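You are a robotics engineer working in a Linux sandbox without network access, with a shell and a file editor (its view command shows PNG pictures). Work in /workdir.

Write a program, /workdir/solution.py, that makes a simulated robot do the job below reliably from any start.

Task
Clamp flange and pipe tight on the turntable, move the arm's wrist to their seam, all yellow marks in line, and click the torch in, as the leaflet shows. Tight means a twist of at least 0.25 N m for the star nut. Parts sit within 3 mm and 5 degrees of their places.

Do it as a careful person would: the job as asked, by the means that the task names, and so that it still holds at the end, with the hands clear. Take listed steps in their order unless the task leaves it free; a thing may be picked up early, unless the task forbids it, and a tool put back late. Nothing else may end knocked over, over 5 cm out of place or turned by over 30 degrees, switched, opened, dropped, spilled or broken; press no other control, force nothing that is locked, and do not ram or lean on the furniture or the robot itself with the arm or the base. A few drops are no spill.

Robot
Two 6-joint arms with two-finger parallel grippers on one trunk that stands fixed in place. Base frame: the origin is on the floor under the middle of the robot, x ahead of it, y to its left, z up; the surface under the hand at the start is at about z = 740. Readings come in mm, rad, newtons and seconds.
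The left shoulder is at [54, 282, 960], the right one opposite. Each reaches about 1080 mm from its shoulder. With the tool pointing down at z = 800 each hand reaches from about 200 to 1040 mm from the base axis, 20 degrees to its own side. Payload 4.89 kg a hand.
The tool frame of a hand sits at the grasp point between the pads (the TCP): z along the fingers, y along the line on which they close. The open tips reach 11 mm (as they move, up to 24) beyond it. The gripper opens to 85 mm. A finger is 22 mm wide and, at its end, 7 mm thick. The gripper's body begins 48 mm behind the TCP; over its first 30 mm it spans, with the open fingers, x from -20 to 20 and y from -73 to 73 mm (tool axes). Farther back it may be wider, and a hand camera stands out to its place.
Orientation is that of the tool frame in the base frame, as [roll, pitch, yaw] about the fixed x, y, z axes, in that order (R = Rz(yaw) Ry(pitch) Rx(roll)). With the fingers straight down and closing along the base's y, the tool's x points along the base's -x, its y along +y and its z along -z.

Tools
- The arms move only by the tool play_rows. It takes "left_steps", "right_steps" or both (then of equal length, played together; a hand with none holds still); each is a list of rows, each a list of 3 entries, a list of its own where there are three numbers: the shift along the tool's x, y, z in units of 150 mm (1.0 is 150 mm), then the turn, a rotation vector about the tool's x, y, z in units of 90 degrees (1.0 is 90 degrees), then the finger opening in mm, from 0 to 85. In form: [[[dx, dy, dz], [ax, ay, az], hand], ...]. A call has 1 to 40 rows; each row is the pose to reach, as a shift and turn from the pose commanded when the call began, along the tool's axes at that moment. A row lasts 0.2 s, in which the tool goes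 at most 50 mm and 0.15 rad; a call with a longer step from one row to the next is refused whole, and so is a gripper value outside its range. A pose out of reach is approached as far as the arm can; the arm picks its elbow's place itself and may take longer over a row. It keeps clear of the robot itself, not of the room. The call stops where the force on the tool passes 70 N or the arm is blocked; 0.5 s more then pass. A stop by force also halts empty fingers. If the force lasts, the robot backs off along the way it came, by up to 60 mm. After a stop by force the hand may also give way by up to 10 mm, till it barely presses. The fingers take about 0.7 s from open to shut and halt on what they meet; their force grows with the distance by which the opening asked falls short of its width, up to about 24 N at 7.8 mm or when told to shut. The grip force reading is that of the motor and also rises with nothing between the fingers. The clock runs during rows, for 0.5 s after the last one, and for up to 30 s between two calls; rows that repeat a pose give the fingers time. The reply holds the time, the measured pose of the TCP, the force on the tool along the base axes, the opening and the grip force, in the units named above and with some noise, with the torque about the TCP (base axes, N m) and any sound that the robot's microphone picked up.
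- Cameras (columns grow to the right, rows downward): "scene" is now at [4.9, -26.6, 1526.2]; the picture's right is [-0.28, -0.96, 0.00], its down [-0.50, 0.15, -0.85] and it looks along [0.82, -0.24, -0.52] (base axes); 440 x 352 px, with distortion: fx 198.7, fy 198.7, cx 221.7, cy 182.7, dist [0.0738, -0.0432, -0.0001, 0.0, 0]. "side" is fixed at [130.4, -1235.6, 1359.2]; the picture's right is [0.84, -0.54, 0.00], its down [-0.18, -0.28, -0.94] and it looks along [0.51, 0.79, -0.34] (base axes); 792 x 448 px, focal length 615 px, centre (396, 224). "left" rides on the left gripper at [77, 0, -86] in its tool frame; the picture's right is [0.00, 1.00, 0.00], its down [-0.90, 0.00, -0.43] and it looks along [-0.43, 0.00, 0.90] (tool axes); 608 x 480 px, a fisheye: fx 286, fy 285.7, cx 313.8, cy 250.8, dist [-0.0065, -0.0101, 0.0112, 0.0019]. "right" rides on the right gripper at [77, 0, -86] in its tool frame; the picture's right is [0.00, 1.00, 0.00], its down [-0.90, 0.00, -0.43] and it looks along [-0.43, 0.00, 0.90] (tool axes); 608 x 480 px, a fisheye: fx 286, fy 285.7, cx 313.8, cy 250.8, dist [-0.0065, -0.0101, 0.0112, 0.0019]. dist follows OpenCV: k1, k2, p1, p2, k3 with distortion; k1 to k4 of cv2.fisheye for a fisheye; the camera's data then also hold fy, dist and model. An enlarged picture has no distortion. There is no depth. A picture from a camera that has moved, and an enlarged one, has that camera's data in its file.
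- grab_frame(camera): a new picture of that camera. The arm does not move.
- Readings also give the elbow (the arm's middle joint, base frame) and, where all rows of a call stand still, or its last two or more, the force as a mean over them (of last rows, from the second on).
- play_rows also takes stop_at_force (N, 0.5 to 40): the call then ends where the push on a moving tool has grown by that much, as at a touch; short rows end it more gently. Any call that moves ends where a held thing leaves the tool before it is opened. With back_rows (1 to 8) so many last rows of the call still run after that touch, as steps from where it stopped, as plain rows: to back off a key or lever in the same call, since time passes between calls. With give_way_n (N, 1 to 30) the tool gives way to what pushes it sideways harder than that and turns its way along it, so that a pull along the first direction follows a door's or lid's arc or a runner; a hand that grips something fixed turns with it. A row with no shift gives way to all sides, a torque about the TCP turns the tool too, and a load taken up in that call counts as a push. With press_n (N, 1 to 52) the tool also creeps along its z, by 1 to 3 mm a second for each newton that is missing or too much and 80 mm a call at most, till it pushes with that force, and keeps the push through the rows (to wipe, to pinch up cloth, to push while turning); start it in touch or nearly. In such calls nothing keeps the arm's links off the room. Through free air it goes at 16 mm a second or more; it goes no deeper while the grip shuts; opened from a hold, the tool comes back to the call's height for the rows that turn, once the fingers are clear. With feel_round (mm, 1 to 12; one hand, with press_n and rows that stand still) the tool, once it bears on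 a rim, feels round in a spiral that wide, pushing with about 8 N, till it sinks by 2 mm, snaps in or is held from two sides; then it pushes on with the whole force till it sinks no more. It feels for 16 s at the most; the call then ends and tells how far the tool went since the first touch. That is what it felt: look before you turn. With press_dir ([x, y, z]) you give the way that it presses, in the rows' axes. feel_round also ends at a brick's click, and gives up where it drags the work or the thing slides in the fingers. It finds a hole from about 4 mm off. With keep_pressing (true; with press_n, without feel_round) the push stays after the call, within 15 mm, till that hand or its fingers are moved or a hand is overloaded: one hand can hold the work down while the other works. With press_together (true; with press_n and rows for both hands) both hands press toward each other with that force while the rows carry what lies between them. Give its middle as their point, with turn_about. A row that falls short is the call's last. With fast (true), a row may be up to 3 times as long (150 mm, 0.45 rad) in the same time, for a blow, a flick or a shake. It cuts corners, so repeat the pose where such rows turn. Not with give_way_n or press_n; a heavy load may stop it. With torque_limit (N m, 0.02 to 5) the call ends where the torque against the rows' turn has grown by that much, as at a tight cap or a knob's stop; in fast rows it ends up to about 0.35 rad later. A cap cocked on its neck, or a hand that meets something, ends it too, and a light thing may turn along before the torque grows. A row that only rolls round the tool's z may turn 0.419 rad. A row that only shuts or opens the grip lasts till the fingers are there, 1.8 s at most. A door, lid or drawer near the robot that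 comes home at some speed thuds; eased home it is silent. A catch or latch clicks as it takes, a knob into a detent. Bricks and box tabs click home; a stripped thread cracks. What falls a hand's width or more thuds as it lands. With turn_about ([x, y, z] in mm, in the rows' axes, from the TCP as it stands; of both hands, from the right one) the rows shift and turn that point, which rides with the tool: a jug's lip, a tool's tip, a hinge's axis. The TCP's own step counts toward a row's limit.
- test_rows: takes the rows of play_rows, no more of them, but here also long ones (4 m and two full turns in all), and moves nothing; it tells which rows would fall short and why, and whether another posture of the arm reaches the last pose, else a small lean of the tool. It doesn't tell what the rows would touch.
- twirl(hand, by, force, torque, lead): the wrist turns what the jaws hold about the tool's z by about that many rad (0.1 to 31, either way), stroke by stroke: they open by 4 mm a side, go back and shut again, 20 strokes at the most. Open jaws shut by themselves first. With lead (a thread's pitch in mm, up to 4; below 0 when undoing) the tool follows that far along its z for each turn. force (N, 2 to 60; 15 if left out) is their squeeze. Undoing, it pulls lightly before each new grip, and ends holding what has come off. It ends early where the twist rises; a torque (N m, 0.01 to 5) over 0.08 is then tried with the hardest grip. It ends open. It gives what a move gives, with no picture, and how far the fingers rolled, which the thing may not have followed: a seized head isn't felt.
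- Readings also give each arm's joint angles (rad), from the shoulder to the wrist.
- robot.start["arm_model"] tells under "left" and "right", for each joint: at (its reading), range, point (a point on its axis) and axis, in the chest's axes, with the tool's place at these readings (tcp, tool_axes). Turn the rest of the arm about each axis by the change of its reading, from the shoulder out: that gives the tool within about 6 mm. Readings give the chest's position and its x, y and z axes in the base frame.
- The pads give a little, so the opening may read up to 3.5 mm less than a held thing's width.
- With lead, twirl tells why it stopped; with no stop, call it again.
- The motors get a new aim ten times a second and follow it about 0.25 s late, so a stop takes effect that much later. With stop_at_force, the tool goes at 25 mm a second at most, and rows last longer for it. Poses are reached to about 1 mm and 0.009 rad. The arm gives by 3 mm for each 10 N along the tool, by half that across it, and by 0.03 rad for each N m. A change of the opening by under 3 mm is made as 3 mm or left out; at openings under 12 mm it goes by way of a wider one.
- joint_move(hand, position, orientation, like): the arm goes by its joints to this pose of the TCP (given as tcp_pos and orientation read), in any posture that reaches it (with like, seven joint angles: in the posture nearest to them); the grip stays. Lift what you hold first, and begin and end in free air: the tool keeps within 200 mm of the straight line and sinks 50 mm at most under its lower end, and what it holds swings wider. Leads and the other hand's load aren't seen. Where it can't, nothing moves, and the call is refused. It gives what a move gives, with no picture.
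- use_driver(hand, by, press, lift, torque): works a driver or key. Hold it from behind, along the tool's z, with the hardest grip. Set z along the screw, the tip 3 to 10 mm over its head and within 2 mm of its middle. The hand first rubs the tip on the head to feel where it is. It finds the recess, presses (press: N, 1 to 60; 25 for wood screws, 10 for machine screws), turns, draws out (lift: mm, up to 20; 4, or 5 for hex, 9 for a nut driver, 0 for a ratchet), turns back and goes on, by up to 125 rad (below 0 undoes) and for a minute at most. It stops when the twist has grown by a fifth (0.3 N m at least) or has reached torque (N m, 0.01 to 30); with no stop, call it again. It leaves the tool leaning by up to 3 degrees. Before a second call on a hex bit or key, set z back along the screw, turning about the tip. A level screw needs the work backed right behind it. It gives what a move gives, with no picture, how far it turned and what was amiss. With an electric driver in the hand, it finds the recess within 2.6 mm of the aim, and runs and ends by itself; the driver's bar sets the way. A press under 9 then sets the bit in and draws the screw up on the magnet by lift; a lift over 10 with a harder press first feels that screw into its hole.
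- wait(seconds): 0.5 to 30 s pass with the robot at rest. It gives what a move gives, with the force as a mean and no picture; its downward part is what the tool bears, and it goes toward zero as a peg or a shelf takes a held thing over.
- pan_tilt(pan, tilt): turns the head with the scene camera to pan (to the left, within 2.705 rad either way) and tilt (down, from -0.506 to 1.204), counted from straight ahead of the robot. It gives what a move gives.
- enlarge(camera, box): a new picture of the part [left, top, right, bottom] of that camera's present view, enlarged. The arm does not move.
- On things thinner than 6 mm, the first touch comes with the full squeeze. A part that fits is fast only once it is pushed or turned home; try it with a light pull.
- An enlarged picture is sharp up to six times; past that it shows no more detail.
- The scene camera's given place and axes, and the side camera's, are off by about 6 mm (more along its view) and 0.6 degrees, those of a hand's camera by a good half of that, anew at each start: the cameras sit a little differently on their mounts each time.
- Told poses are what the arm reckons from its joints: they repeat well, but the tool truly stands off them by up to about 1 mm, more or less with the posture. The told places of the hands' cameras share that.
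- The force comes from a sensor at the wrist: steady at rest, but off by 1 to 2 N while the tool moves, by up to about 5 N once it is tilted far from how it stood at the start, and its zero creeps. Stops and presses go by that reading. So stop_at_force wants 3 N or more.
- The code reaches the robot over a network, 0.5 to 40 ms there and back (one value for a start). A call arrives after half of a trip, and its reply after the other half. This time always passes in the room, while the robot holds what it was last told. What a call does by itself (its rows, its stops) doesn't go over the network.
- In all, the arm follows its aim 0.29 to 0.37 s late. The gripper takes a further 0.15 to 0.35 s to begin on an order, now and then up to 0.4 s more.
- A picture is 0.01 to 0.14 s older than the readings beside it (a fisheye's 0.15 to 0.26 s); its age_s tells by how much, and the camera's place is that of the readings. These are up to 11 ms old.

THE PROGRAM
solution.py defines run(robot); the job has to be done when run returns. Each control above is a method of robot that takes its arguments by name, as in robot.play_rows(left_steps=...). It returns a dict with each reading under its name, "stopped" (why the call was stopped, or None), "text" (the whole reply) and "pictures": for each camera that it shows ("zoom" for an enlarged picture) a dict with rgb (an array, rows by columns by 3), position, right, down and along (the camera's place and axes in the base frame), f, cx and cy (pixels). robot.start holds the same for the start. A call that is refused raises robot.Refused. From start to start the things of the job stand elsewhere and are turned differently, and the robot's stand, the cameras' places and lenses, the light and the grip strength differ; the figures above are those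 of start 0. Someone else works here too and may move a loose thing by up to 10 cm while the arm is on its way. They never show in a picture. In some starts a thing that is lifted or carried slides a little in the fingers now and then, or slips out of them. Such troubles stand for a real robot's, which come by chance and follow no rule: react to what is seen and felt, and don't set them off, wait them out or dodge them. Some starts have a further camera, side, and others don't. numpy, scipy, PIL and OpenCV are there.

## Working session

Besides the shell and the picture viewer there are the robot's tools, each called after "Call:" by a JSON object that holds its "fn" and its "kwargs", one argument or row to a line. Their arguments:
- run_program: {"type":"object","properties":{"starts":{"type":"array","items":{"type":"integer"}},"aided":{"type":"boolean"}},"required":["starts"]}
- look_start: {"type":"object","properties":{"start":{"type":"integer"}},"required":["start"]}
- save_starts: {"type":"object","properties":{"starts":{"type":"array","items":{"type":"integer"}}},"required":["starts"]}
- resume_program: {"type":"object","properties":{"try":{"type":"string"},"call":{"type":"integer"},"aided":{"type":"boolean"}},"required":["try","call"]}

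Start 0 reads:
time_s: 0.0
left_tcp_pos: [633.4, 262.3, 1090.8]
left_orientation: [-3.142, 0.002, 3.142]
left_wrist_force: [0.0, 0.0, 0.0]
left_wrist_torque: [0.0, 0.0, 0.0]
left_opening: 85.2
left_grip_force: 0.1
left_joint angles: [0.04, 0.211, 0.0, 1.468, 1.682, 1.571, 0.04]
left_elbow: [149.1, 409.0, 1376.1]
right_tcp_pos: [655.0, -321.7, 1091.0]
right_orientation: [3.142, 0.0, 3.142]
right_wrist_force: [0.0, 0.0, 0.0]
right_wrist_torque: [0.0, 0.0, 0.0]
right_opening: 85.2
right_grip_force: 0.1
right_joint angles: [-0.059, 0.234, 0.0, 1.442, 1.676, 1.571, -0.059]
right_elbow: [157.9, -419.0, 1373.0]
chest position: [-0.1, -0.1, 959.9]
chest axes: [[1.0, -0.0002, 0.0], [0.0002, 1.0, 0.0], [0.0, 0.0, 1.0]]
head pan, tilt: [-0.284, 0.55]
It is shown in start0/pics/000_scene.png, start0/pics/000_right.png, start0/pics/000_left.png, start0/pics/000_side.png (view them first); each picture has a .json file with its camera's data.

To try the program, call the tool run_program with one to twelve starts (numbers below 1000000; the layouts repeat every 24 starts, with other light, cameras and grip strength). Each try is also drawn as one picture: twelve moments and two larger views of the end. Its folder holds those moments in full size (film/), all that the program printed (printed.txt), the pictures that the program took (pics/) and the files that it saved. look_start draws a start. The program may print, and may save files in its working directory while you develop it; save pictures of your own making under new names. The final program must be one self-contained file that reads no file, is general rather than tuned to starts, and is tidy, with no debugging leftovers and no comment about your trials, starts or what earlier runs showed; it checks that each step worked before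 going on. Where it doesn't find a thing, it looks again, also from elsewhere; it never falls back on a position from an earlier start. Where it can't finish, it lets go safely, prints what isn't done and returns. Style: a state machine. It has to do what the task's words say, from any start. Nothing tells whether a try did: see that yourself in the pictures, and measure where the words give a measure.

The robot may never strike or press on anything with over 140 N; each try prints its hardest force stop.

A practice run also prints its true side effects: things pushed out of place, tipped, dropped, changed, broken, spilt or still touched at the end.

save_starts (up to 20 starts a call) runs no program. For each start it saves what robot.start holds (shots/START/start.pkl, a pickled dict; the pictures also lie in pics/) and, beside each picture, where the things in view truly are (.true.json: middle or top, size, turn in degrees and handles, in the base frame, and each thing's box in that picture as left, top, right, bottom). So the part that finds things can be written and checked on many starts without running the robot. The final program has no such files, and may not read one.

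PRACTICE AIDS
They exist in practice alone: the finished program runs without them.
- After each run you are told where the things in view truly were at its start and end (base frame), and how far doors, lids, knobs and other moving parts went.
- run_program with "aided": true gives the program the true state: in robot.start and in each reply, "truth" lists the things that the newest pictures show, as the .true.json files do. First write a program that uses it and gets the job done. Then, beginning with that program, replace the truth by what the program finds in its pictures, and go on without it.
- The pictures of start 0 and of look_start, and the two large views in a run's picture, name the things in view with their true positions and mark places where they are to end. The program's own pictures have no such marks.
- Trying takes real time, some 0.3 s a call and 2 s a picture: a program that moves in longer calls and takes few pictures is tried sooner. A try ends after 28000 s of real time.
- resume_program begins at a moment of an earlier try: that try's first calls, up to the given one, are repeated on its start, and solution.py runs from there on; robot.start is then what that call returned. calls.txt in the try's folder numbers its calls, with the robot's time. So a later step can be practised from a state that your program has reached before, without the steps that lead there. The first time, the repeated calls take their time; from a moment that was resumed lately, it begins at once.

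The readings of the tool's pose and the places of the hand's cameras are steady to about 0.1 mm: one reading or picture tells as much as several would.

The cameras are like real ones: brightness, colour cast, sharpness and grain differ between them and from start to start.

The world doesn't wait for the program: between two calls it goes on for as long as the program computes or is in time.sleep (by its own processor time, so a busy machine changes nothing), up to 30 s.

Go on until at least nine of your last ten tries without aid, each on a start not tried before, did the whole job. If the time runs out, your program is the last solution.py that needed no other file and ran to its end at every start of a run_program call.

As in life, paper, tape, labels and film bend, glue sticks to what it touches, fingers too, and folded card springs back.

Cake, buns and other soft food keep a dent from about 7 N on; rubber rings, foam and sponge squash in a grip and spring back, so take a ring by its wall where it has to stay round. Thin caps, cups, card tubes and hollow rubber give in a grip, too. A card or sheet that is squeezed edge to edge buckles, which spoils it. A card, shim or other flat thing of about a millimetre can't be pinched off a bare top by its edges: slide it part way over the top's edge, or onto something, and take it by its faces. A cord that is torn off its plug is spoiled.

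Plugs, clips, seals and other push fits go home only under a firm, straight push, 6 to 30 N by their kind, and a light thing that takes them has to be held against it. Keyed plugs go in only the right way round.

```bash
cd /workdir; ls -laR . | head -60; for f in start0/pics/*.json; do echo $f; cat $f; echo; done; nproc; free -g; python3 --version
```

```text
.:
total 16
drwxr-xr-x  4 agent agent 4096 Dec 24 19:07 .
drwxr-xr-x 22 root  root  4096 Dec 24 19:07 ..
drwxr-xr-x  2 agent agent 4096 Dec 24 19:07 pics
drwxr-xr-x  3 agent agent 4096 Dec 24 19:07 start0

./pics:
total 8
drwxr-xr-x 2 agent agent 4096 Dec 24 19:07 .
drwxr-xr-x 4 agent agent 4096 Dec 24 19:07 ..

./start0:
total 12
drwxr-xr-x 3 agent agent 4096 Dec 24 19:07 .
drwxr-xr-x 4 agent agent 4096 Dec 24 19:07 ..
drwxr-xr-x 2 agent agent 4096 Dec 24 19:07 pics

./start0/pics:
total 1540
drwxr-xr-x 2 agent agent   4096 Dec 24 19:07 .
drwxr-xr-x 3 agent agent   4096 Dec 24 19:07 ..
-rw-r--r-- 1 agent agent    271 Jan  1  1970 000_left.json
-rw-r--r-- 1 agent agent 393798 Jan  1  1970 000_left.png
-rw-r--r-- 1 agent agent    273 Jan  1  1970 000_right.json
-rw-r--r-- 1 agent agent 366805 Jan  1  1970 000_right.png
-rw-r--r-- 1 agent agent    269 Jan  1  1970 000_scene.json
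-rw-r--r-- 1 agent agent 237476 Jan  1  1970 000_scene.png
-rw-r--r-- 1 agent agent    198 Jan  1  1970 000_side.json
-rw-r--r-- 1 agent agent 546802 Jan  1  1970 000_side.png
start0/pics/000_left.json
{"position": [556.7, 263.3, 1176.2], "right": [0.0015, 1.0, -0.0007], "down": [0.9021, -0.001, 0.4316], "along": [0.4316, -0.0013, -0.9021], "f": 286.0, "cx": 313.8, "cy": 250.8, "fy": 285.7, "dist": [-0.0065, -0.0101, 0.0112, 0.0019], "model": "fisheye", "age_s": 0.176}
start0/pics/000_right.json
{"position": [579.8, -320.8, 1177.1], "right": [0.0012, 1.0, -0.0005], "down": [0.9028, -0.0009, 0.4301], "along": [0.4301, -0.0011, -0.9028], "f": 286.0, "cx": 313.8, "cy": 250.8, "fy": 285.7, "dist": [-0.0065, -0.0101, 0.0112, 0.0019], "model": "fisheye", "age_s": 0.171}
start0/pics/000_scene.json
{"position": [4.9, -26.6, 1526.2], "right": [-0.2811, -0.9597, 0.0], "down": [-0.502, 0.147, -0.8523], "along": [0.8179, -0.2396, -0.5231], "f": 198.7, "cx": 221.7, "cy": 182.7, "fy": 198.7, "dist": [0.0738, -0.0432, -0.0001, 0.0, 0], "model": "radial", "age_s": 0.099}
start0/pics/000_side.json
{"position": [130.4, -1235.6, 1359.2], "right": [0.8428, -0.5382, 0.0], "down": [-0.1818, -0.2846, -0.9412], "along": [0.5066, 0.7933, -0.3377], "f": 615.4, "cx": 396.0, "cy": 224.0, "age_s": 0.093}
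2
               total        used        free      shared  buff/cache   available
Mem:               3           0           3           0           0           3
Swap:              0           0           0
Python 3.13.15
```

View /workdir/start0/pics/000_scene.png

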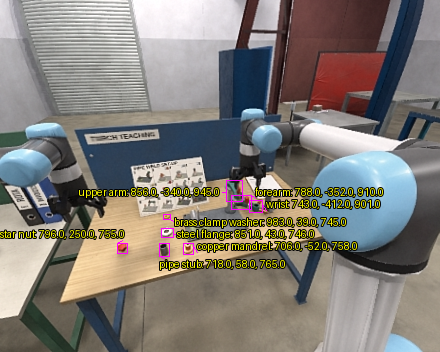

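View /workdir/start0/pics/000_right.png

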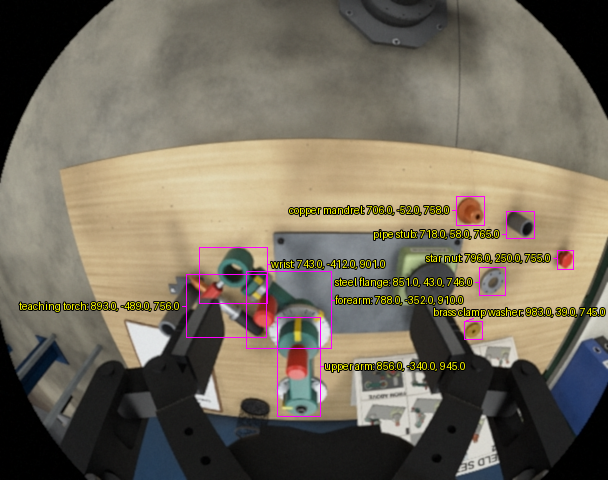

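View /workdir/start0/pics/000_left.png

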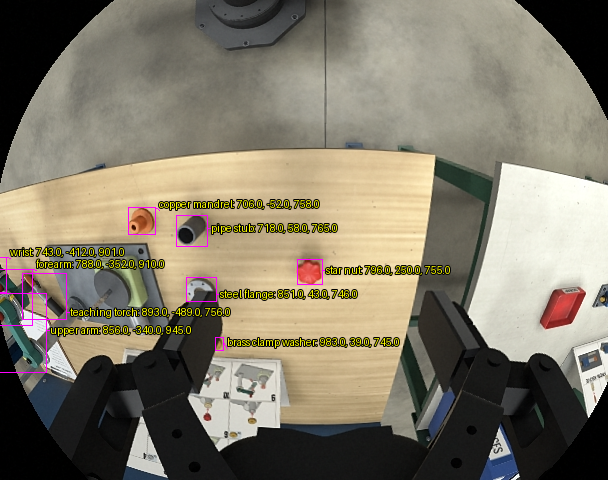

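View /workdir/start0/pics/000_side.png

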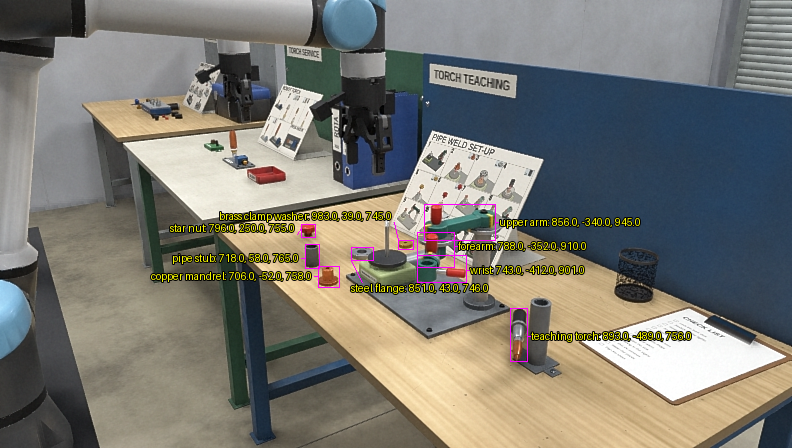

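Call:
{"fn": "save_starts", "kwargs": {
  "starts": [0,1,2,3,4,5,6,7,8,9,10,11,12,13,14,15,16,17,18,19]
}}

```text
shots/0: start.pkl, pics/000_scene.true.json, pics/000_right.true.json, pics/000_left.true.json, pics/000_side.true.json
shots/1: start.pkl, pics/000_scene.true.json, pics/000_right.true.json, pics/000_left.true.json, pics/000_side.true.json
shots/2: start.pkl, pics/000_scene.true.json, pics/000_right.true.json, pics/000_left.true.json, pics/000_side.true.json
shots/3: start.pkl, pics/000_scene.true.json, pics/000_right.true.json, pics/000_left.true.json, pics/000_side.true.json
shots/4: start.pkl, pics/000_scene.true.json, pics/000_right.true.json, pics/000_left.true.json, pics/000_side.true.json
shots/5: start.pkl, pics/000_scene.true.json, pics/000_right.true.json, pics/000_left.true.json, pics/000_side.true.json
shots/6: start.pkl, pics/000_scene.true.json, pics/000_right.true.json, pics/000_left.true.json, pics/000_side.true.json
shots/7: start.pkl, pics/000_scene.true.json, pics/000_right.true.json, pics/000_left.true.json, pics/000_side.true.json
shots/8: start.pkl, pics/000_scene.true.json, pics/000_right.true.json, pics/000_left.true.json, pics/000_side.true.json
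shots/9: start.pkl, pics/000_scene.true.json, pics/000_right.true.json, pics/000_left.true.json, pics/000_side.true.json
shots/10: start.pkl, pics/000_scene.true.json, pics/000_right.true.json, pics/000_left.true.json, pics/000_side.true.json
shots/11: start.pkl, pics/000_scene.true.json, pics/000_right.true.json, pics/000_left.true.json, pics/000_side.true.json
shots/12: start.pkl, pics/000_scene.true.json, pics/000_right.true.json, pics/000_left.true.json, pics/000_side.true.json
shots/13: start.pkl, pics/000_scene.true.json, pics/000_right.true.json, pics/000_left.true.json, pics/000_side.true.json
shots/14: start.pkl, pics/000_scene.true.json, pics/000_right.true.json, pics/000_left.true.json, pics/000_side.true.json
shots/15: start.pkl, pics/000_scene.true.json, pics/000_right.true.json, pics/000_left.true.json, pics/000_side.true.json
shots/16: start.pkl, pics/000_scene.true.json, pics/000_right.true.json, pics/000_left.true.json, pics/000_side.true.json
shots/17: start.pkl, pics/000_scene.true.json, pics/000_right.true.json, pics/000_left.true.json, pics/000_side.true.json
shots/18: start.pkl, pics/000_scene.true.json, pics/000_right.true.json, pics/000_left.true.json, pics/000_side.true.json
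shots/19: start.pkl, pics/000_scene.true.json, pics/000_right.true.json, pics/000_left.true.json, pics/000_side.true.json
```

```bash
cd /workdir; cat > solution.py <<'EOF'
import numpy as np
from PIL import Image
def run(robot):
    print(robot.start.keys())
    for k,v in robot.start.items():
        if k!='pictures': print(k, v)
    def z(cam, box, name):
        r = robot.enlarge(camera=cam, box=box)
        p = r['pictures']['zoom']
        print(name, {k:v for k,v in p.items() if k!='rgb'}, p['rgb'].shape, r['time_s'] if 'time_s' in r else r.keys())
        Image.fromarray(p['rgb']).save(name+'.png')
    z('scene',[130,150,210,220],'leaf_scene')
    z('side',[385,120,555,260],'leaf_side')
    z('side',[340,190,520,340],'rig_side')
    z('side',[480,280,590,390],'torch_side')
    z('side',[285,210,425,300],'parts_side')
    z('right',[150,230,350,430],'rig_right')
EOF
```

```text
(no output)
```

Call:
{"fn": "run_program", "kwargs": {
  "starts": [0],
  "aided": true
}}

```text
start 0: the program ran to its end; ended at 1 s after 6 calls; force stops 0; side effects: none; picture: runs/002_start0/film.png
truly, at the start (base frame, mm): copper mandrel middle [706.0, -52.0, 758.0], turned -99.0 degrees; steel flange middle [851.0, 43.0, 746.0], turned 94.0 degrees; pipe stub middle [718.0, 58.0, 765.0], turned -52.0 degrees; brass clamp washer middle [983.0, 39.0, 745.0], turned -174.0 degrees; star nut middle [796.0, 250.0, 755.0], turned -110.0 degrees; teaching torch middle [893.0, -489.0, 756.0], turned -45.0 degrees; forearm middle [788.0, -352.0, 910.0], turned to 45.0 degrees (shut 15.0, open 120.0); wrist middle [743.0, -412.0, 901.0], turned to 0.0 degrees (shut 0.0, open 60.0); upper arm middle [856.0, -340.0, 945.0], turned to 90.0 degrees (shut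 -15.0, open 105.0)
truly, at the end (base frame, mm): copper mandrel middle [706.0, -52.0, 758.0], turned -99.0 degrees; steel flange middle [851.0, 43.0, 746.0], turned 94.0 degrees; pipe stub middle [718.0, 58.0, 765.0], turned -52.0 degrees; brass clamp washer middle [983.0, 39.0, 745.0], turned -174.0 degrees; star nut middle [796.0, 250.0, 755.0], turned -110.0 degrees; teaching torch middle [893.0, -489.0, 756.0], turned -45.0 degrees; forearm middle [788.0, -352.0, 910.0], turned to 45.0 degrees (shut 15.0, open 120.0); wrist middle [743.0, -412.0, 901.0], turned to 0.0 degrees (shut 0.0, open 60.0); upper arm middle [856.0, -340.0, 945.0], turned to 90.0 degrees (shut -15.0, open 105.0)
truly, parts that move: forearm turns from 15 (shut) to 120 (open) degrees: 45 at the start, 45 to 45 on the way, 45 at the end; wrist turns from 0 (shut) to 60 (open) degrees: 0 at the start, 0 to 0 on the way, 0 at the end; upper arm turns from -15 (shut) to 105 (open) degrees: 90 at the start, 90 to 90 on the way, 90 at the end
95, 0.9982, 0.0], [0.0, 0.0, 0.0], [0.0595, 0.9982, 0.0], [-0.0595, -0.9982, 0.0], [-0.9982, 0.0595, -0.0006], [0.0005, -0.0008, -1.0]], 'slides': [False, False, False, False, False, False, False], 'tcp': [655.2, -321.5, 131.0], 'tool_axes': [[-1.0, 0.0003, -0.0005], [0.0003, 1.0, -0.0008], [0.0005, -0.0008, -1.0]]}}
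leaf_scene {'position': array([   4.9,  -26.7, 1526.2]), 'right': array([-0.2809, -0.9597,  0.    ]), 'down': array([-0.502 ,  0.147 , -0.8523]), 'along': array([ 0.818 , -0.2394, -0.5231]), 'f': 998.0, 'cx': 476.6, 'cy': 163.9, 'age_s': 0.082} (351, 440, 3) dict_keys(['stopped', 'text', '5.02 times; it has an f, cx and cy of its own', 'truth', 'pictures'])
leaf_side {'position': array([  130.4, -1235.6,  1359.2]), 'right': array([ 0.8428, -0.5382,  0.    ]), 'down': array([-0.1818, -0.2846, -0.9412]), 'along': array([ 0.5066,  0.7933, -0.3377]), 'f': 1969.4, 'cx': 159.2, 'cy': 332.8, 'age_s': 0.1} (448, 792, 3) dict_keys(['stopped', 'text', '3.20 times; it has an f, cx and cy of its own', 'truth', 'pictures'])
rig_side {'position': array([  130.4, -1235.6,  1359.2]), 'right': array([ 0.8428, -0.5382,  0.    ]), 'down': array([-0.1818, -0.2846, -0.9412]), 'along': array([ 0.5066,  0.7933, -0.3377]), 'f': 1838.1, 'cx': 294.5, 'cy': 101.5, 'age_s': 0.09} (448, 792, 3) dict_keys(['stopped', 'text', '2.99 times; it has an f, cx and cy of its own', 'truth', 'pictures'])
torch_side {'position': array([  130.4, -1235.6,  1359.2]), 'right': array([ 0.8428, -0.5382,  0.    ]), 'down': array([-0.1818, -0.2846, -0.9412]), 'along': array([ 0.5066,  0.7933, -0.3377]), 'f': 2506.5, 'cx': -170.1, 'cy': -228.1, 'age_s': 0.084} (448, 792, 3) dict_keys(['stopped', 'text', '4.07 times; it has an f, cx and cy of its own', 'truth', 'pictures'])
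parts_side {'position': array([  130.4, -1235.6,  1359.2]), 'right': array([ 0.8428, -0.5382,  0.    ]), 'down': array([-0.1818, -0.2846, -0.9412]), 'along': array([ 0.5066,  0.7933, -0.3377]), 'f': 3063.5, 'cx': 600.1, 'cy': 69.7, 'age_s': 0.104} (448, 792, 3) dict_keys(['stopped', 'text', '4.98 times; it has an f, cx and cy of its own', 'truth', 'pictures'])
rig_right {'position': array([ 579.9, -320.7, 1177.1]), 'right': array([ 1.1e-03,  1.0e+00, -5.0e-04]), 'down': array([ 9.028e-01, -8.000e-04,  4.301e-01]), 'along': array([ 0.4301, -0.001 , -0.9028]), 'f': 654.1, 'cx': 508.4, 'cy': 53.6, 'age_s': 0.172} (608, 608, 3) dict_keys(['stopped', 'text', '2.29 times; it has an f, cx and cy of its own', 'truth', 'pictures'])
```

```bash
cd /workdir; ls -R runs | head -50; cat runs/002_start0/printed.txt | head -c 9000; cat shots/0/pics/000_side.true.json
```

```text
runs:
002_start0

runs/002_start0:
calls.txt
film
film.png
leaf_scene.png
leaf_side.png
parts_side.png
pics
printed.txt
rig_right.png
rig_side.png
solution.py
torch_side.png

runs/002_start0/film:
00_0s.png
01_0s.png
02_0s.png
03_0s.png
04_0s.png
05_0s.png
06_1s.png
07_1s.png
08_1s.png
09_1s.png
10_1s.png
11_1s.png

runs/002_start0/pics:
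000_left.json
000_left.png
000_right.json
000_right.png
000_scene.json
000_scene.png
000_side.json
000_side.png
001_zoom.json
001_zoom.png
002_zoom.json
002_zoom.png
003_zoom.json
003_zoom.png
004_zoom.json
004_zoom.png
005_zoom.json
005_zoom.png
dict_keys(['stopped', 'text', 'time_s', 'left_tcp_pos', 'left_orientation', 'left_wrist_force', 'left_wrist_torque', 'left_opening', 'left_grip_force', 'left_joint angles', 'left_elbow', 'right_tcp_pos', 'right_orientation', 'right_wrist_force', 'right_wrist_torque', 'right_opening', 'right_grip_force', 'right_joint angles', 'right_elbow', 'chest position', 'chest axes', 'head pan, tilt', 'truth', 'pictures', 'arm_model'])
stopped None
text time_s: 0.0
left_tcp_pos: [633.4, 262.3, 1090.8]
left_orientation: [-3.142, 0.002, 3.142]
left_wrist_force: [0.0, 0.0, 0.0]
left_wrist_torque: [0.0, 0.0, 0.0]
left_opening: 85.2
left_grip_force: 0.1
left_joint angles: [0.04, 0.211, 0.0, 1.468, 1.682, 1.571, 0.04]
left_elbow: [149.1, 409.0, 1376.1]
right_tcp_pos: [655.0, -321.7, 1091.0]
right_orientation: [3.142, 0.0, 3.142]
right_wrist_force: [0.0, 0.0, 0.0]
right_wrist_torque: [0.0, 0.0, 0.0]
right_opening: 85.2
right_grip_force: 0.1
right_joint angles: [-0.059, 0.234, 0.0, 1.442, 1.676, 1.571, -0.059]
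right_elbow: [157.9, -419.0, 1373.0]
chest position: [-0.1, -0.1, 959.9]
chest axes: [[1.0, -0.0002, 0.0], [0.0002, 1.0, 0.0], [0.0, 0.0, 1.0]]
head pan, tilt: [-0.284, 0.55]
time_s 0.0
left_tcp_pos [633.4, 262.3, 1090.8]
left_orientation [-3.142, 0.002, 3.142]
left_wrist_force [0.0, 0.0, 0.0]
left_wrist_torque [0.0, 0.0, 0.0]
left_opening 85.2
left_grip_force 0.1
left_joint angles [0.04, 0.211, 0.0, 1.468, 1.682, 1.571, 0.04]
left_elbow [149.1, 409.0, 1376.1]
right_tcp_pos [655.0, -321.7, 1091.0]
right_orientation [3.142, 0.0, 3.142]
right_wrist_force [0.0, 0.0, 0.0]
right_wrist_torque [0.0, 0.0, 0.0]
right_opening 85.2
right_grip_force 0.1
right_joint angles [-0.059, 0.234, 0.0, 1.442, 1.676, 1.571, -0.059]
right_elbow [157.9, -419.0, 1373.0]
chest position [-0.1, -0.1, 959.9]
chest axes [[1.0, -0.0002, 0.0], [0.0002, 1.0, 0.0], [0.0, 0.0, 1.0]]
head pan, tilt [-0.284, 0.55]
truth [{'name': 'copper mandrel', 'centre': [706.0, -52.0, 758.0], 'size': [48.0, 48.0, 36.0], 'yaw': -99.0, 'tilt': 0, 'foot_top_z': [740.0, 776.0]}, {'name': 'steel flange', 'centre': [851.0, 43.0, 746.0], 'size': [58.0, 58.0, 12.0], 'yaw': 94.0, 'tilt': 0, 'foot_top_z': [740.0, 752.0]}, {'name': 'pipe stub', 'centre': [718.0, 58.0, 765.0], 'size': [34.0, 34.0, 50.0], 'yaw': -52.0, 'tilt': 0, 'foot_top_z': [740.0, 790.0]}, {'name': 'brass clamp washer', 'centre': [983.0, 39.0, 745.0], 'size': [40.0, 40.0, 10.0], 'yaw': -174.0, 'tilt': 0, 'foot_top_z': [740.0, 750.0]}, {'name': 'star nut', 'centre': [796.0, 250.0, 755.0], 'size': [40.0, 40.0, 30.0], 'yaw': -110.0, 'tilt': 0, 'foot_top_z': [740.0, 770.0]}, {'name': 'teaching torch', 'centre': [893.0, -489.0, 756.0], 'size': [32.0, 32.0, 191.0], 'yaw': -45.0, 'tilt': 90, 'foot_top_z': [734.0, 779.0]}, {'name': 'forearm', 'centre': [788.0, -352.0, 910.0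], 'handles': [[766.0, -375.0, 934.0]], 'moves': 'turns', 'axis': [0.0, 0.0, 1.0], 'pivot': [800.0, -340.0, 901.0], 'now': 45.0, 'shut_open': [15.0, 120.0]}, {'name': 'wrist', 'centre': [743.0, -412.0, 901.0], 'handles': [[767.0, -448.0, 901.0]], 'moves': 'turns', 'axis': [0.71, 0.71, 0.0], 'pivot': [730.0, -411.0, 901.0], 'now': 0.0, 'shut_open': [0.0, 60.0]}, {'name': 'upper arm', 'centre': [856.0, -340.0, 945.0], 'handles': [[800.0, -340.0, 976.0]], 'moves': 'turns', 'axis': [0.0, 0.0, 1.0], 'pivot': [920.0, -340.0, 940.0], 'now': 90.0, 'shut_open': [-15.0, 105.0]}]
arm_model {'left': {'at': [0.04084, 0.21188, 0.0, 1.46835, 1.68197, 1.5701, 0.04032], 'range': [[-2.96706, 2.96706], [-1.65806, 1.95477], [0.0, 0.0], [0.03491, 2.86234], [-1.15192, 4.76475], [-2.96706, 2.96706], [-3.05433, 3.05433]], 'point': [[60.0, 420.0, 0.0], [54.4, 282.1, 0.0], [54.4, 282.1, 0.0], [149.0, 409.4, 415.5], [538.3, 393.4, 372.7], [533.1, 266.5, 372.7], [633.2, 262.4, 272.9]], 'axis': [[0.0, 0.0, -1.0], [0.0408, 0.9992, 0.0], [0.0, 0.0, 0.0], [0.0408, 0.9992, 0.0], [-0.0408, -0.9992, 0.0], [0.9992, -0.0408, 0.0018], [-0.0018, 0.0007, 1.0]], 'slides': [False, False, False, False, False, False, False], 'tcp': [633.5, 262.3, 130.8], 'tool_axes': [[-1.0, 0.0006, -0.0018], [0.0006, 1.0, -0.0007], [0.0018, -0.0007, -1.0]]}, 'right': {'at': [-0.05952, 0.23335, 0.0, 1.44094, 1.67482, 1.57167, -0.05917], 'range': [[-2.96706, 2.96706], [-1.65806, 1.95477], [0.0, 0.0], [0.03491, 2.86234], [-1.15192, 4.76475], [-2.96706, 2.96706], [-3.05433, 3.05433]], 'point': [[60.0, -420.0, 0.0], [68.2, -282.2, 0.0], [68.2, -282.2, 0.0], [158.5, -418.9, 413.5], [547.7, -442.1, 373.0], [555.3, -315.3, 373.0], [655.2, -321.3, 273.0]], 'axis': [[0.0, 0.0, 1.0], [0.0595, 0.9982, 0.0], [0.0, 0.0, 0.0], [0.0595, 0.9982,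 0.0], [-0.0595, -0.9982, 0.0], [-0.9982, 0.0595, -0.0006], [0.0005, -0.0008, -1.0]], 'slides': [False, False, False, False, False, False, False], 'tcp': [655.2, -321.5, 131.0], 'tool_axes': [[-1.0, 0.0003, -0.0005], [0.0003, 1.0, -0.0008], [0.0005, -0.0008, -1.0]]}}
leaf_scene {'position': array([   4.9,  -26.7, 1526.2]), 'right': array([-0.2809, -0.9597,  0.    ]), 'down': array([-0.502 ,  0.147 , -0.8523]), 'along': array([ 0.818 , -0.2394, -0.5231]), 'f': 998.0, 'cx': 476.6, 'cy': 163.9, 'age_s': 0.082} (351, 440, 3) dict_keys(['stopped', 'text', '5.02 times; it has an f, cx and cy of its own', 'truth', 'pictures'])
leaf_side {'position': array([  130.4, -1235.6,  1359.2]), 'right': array([ 0.8428, -0.5382,  0.    ]), 'down': array([-0.1818, -0.2846, -0.9412]), 'along': array([ 0.5066,  0.7933, -0.3377]), 'f': 1969.4, 'cx': 159.2, 'cy': 332.8, 'age_s': 0.1} (448, 792, 3) dict_keys(['stopped', 'text', '3.20 times; it has an f, cx and cy of its own', 'truth', 'pictures'])
rig_side {'position': array([  130.4, -1235.6,  1359.2]), 'right': array([ 0.8428, -0.5382,  0.    ]), 'down': array([-0.1818, -0.2846, -0.9412]), 'along': array([ 0.5066,  0.7933, -0.3377]), 'f': 1838.1, 'cx': 294.5, 'cy': 101.5, 'age_s': 0.09} (448, 792, 3) dict_keys(['stopped', 'text', '2.99 times; it has an f, cx and cy of its own', 'truth', 'pictures'])
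torch_side {'position': array([  130.4, -1235.6,  1359.2]), 'right': array([ 0.8428, -0.5382,  0.    ]), 'down': array([-0.1818, -0.2846, -0.9412]), 'along': array([ 0.5066,  0.7933, -0.3377]), 'f': 2506.5, 'cx': -170.1, 'cy': -228.1, 'age_s': 0.084} (448, 792, 3) dict_keys(['stopped', 'text', '4.07 times; it has an f, cx and cy of its own', 'truth', 'pictures'])
parts_side {'position': array([  130.4, -1235.6,  1359.2]), 'right': array([ 0.8428, -0.5382,  0.    ]), 'down': array([-0.1818, -0.2846, -0.9412]), 'along': array([ 0.5066,  0.7933, -0.3377]), 'f': 3063.5, 'cx': 600.1, 'cy': 69.7, 'age_s': 0.104} (448, 792, 3) dict_keys(['stopped', 'text', '4.98 times; it has an f, cx and cy of its own', 'truth', 'pictures'])
rig_right {'position': array([ 579.9, -320.7, 1177.1]), 'right': array([ 1.1e-03,  1.0e+00, -5.0e-04]), 'down': array([ 9.028e-01, -8.000e-04,  4.301e-01]), 'along': array([ 0.4301, -0.001 , -0.9028]), 'f': 654.1, 'cx': 508.4, 'cy': 53.6, 'age_s': 0.172} (608, 608, 3) dict_keys(['stopped', 'text', '2.29 times; it has an f, cx and cy of its own', 'truth', 'pictures'])
{"time_s": 0.0, "things": [{"name": "copper mandrel", "centre": [706.0, -52.0, 758.0], "size": [48.0, 48.0, 36.0], "yaw": -99.0, "tilt": 0, "foot_top_z": [740.0, 776.0], "box": [318, 266, 339, 287]}, {"name": "steel flange", "centre": [851.0, 43.0, 746.0], "size": [58.0, 58.0, 12.0], "yaw": 94.0, "tilt": 0, "foot_top_z": [740.0, 752.0], "box": [351, 247, 373, 260]}, {"name": "pipe stub", "centre": [718.0, 58.0, 765.0], "size": [34.0, 34.0, 50.0], "yaw": -52.0, "tilt": 0, "foot_top_z": [740.0, 790.0], "box": [305, 244, 319, 268]}, {"name": "brass clamp washer", "centre": [983.0, 39.0, 745.0], "size": [40.0, 40.0, 10.0], "yaw": -174.0, "tilt": 0, "foot_top_z": [740.0, 750.0], "box": [398, 240, 413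, 249]}, {"name": "star nut", "centre": [796.0, 250.0, 755.0], "size": [40.0, 40.0, 30.0], "yaw": -110.0, "tilt": 0, "foot_top_z": [740.0, 770.0], "box": [301, 224, 315, 237]}, {"name": "teaching torch", "centre": [893.0, -489.0, 756.0], "size": [32.0, 32.0, 191.0], "yaw": -45.0, "tilt": 90, "foot_top_z": [734.0, 779.0], "box": [510, 308, 527, 361]}, {"name": "forearm", "centre": [788.0, -352.0, 910.0], "handles": [[766.0, -375.0, 934.0]], "moves": "turns", "axis": [0.0, 0.0, 1.0], "pivot": [800.0, -340.0, 901.0], "now": 45.0, "shut_open": [15.0, 120.0], "box": [417, 232, 454, 267]}, {"name": "wrist", "centre": [743.0, -412.0, 901.0], "handles": [[767.0, -448.0, 901.0]], "moves": "turns", "axis": [0.71, 0.71, 0.0], "pivot": [730.0, -411.0, 901.0], "now": 0.0, "shut_open": [0.0, 60.0], "box": [417, 255, 466, 282]}, {"name": "upper arm", "centre": [856.0, -340.0, 945.0], "handles": [[800.0, -340.0, 976.0]], "moves": "turns", "axis": [0.0, 0.0, 1.0], "pivot": [920.0, -340.0, 940.0], "now": 90.0, "shut_open": [-15.0, 105.0], "box": [424, 204, 495, 240]}]}
```

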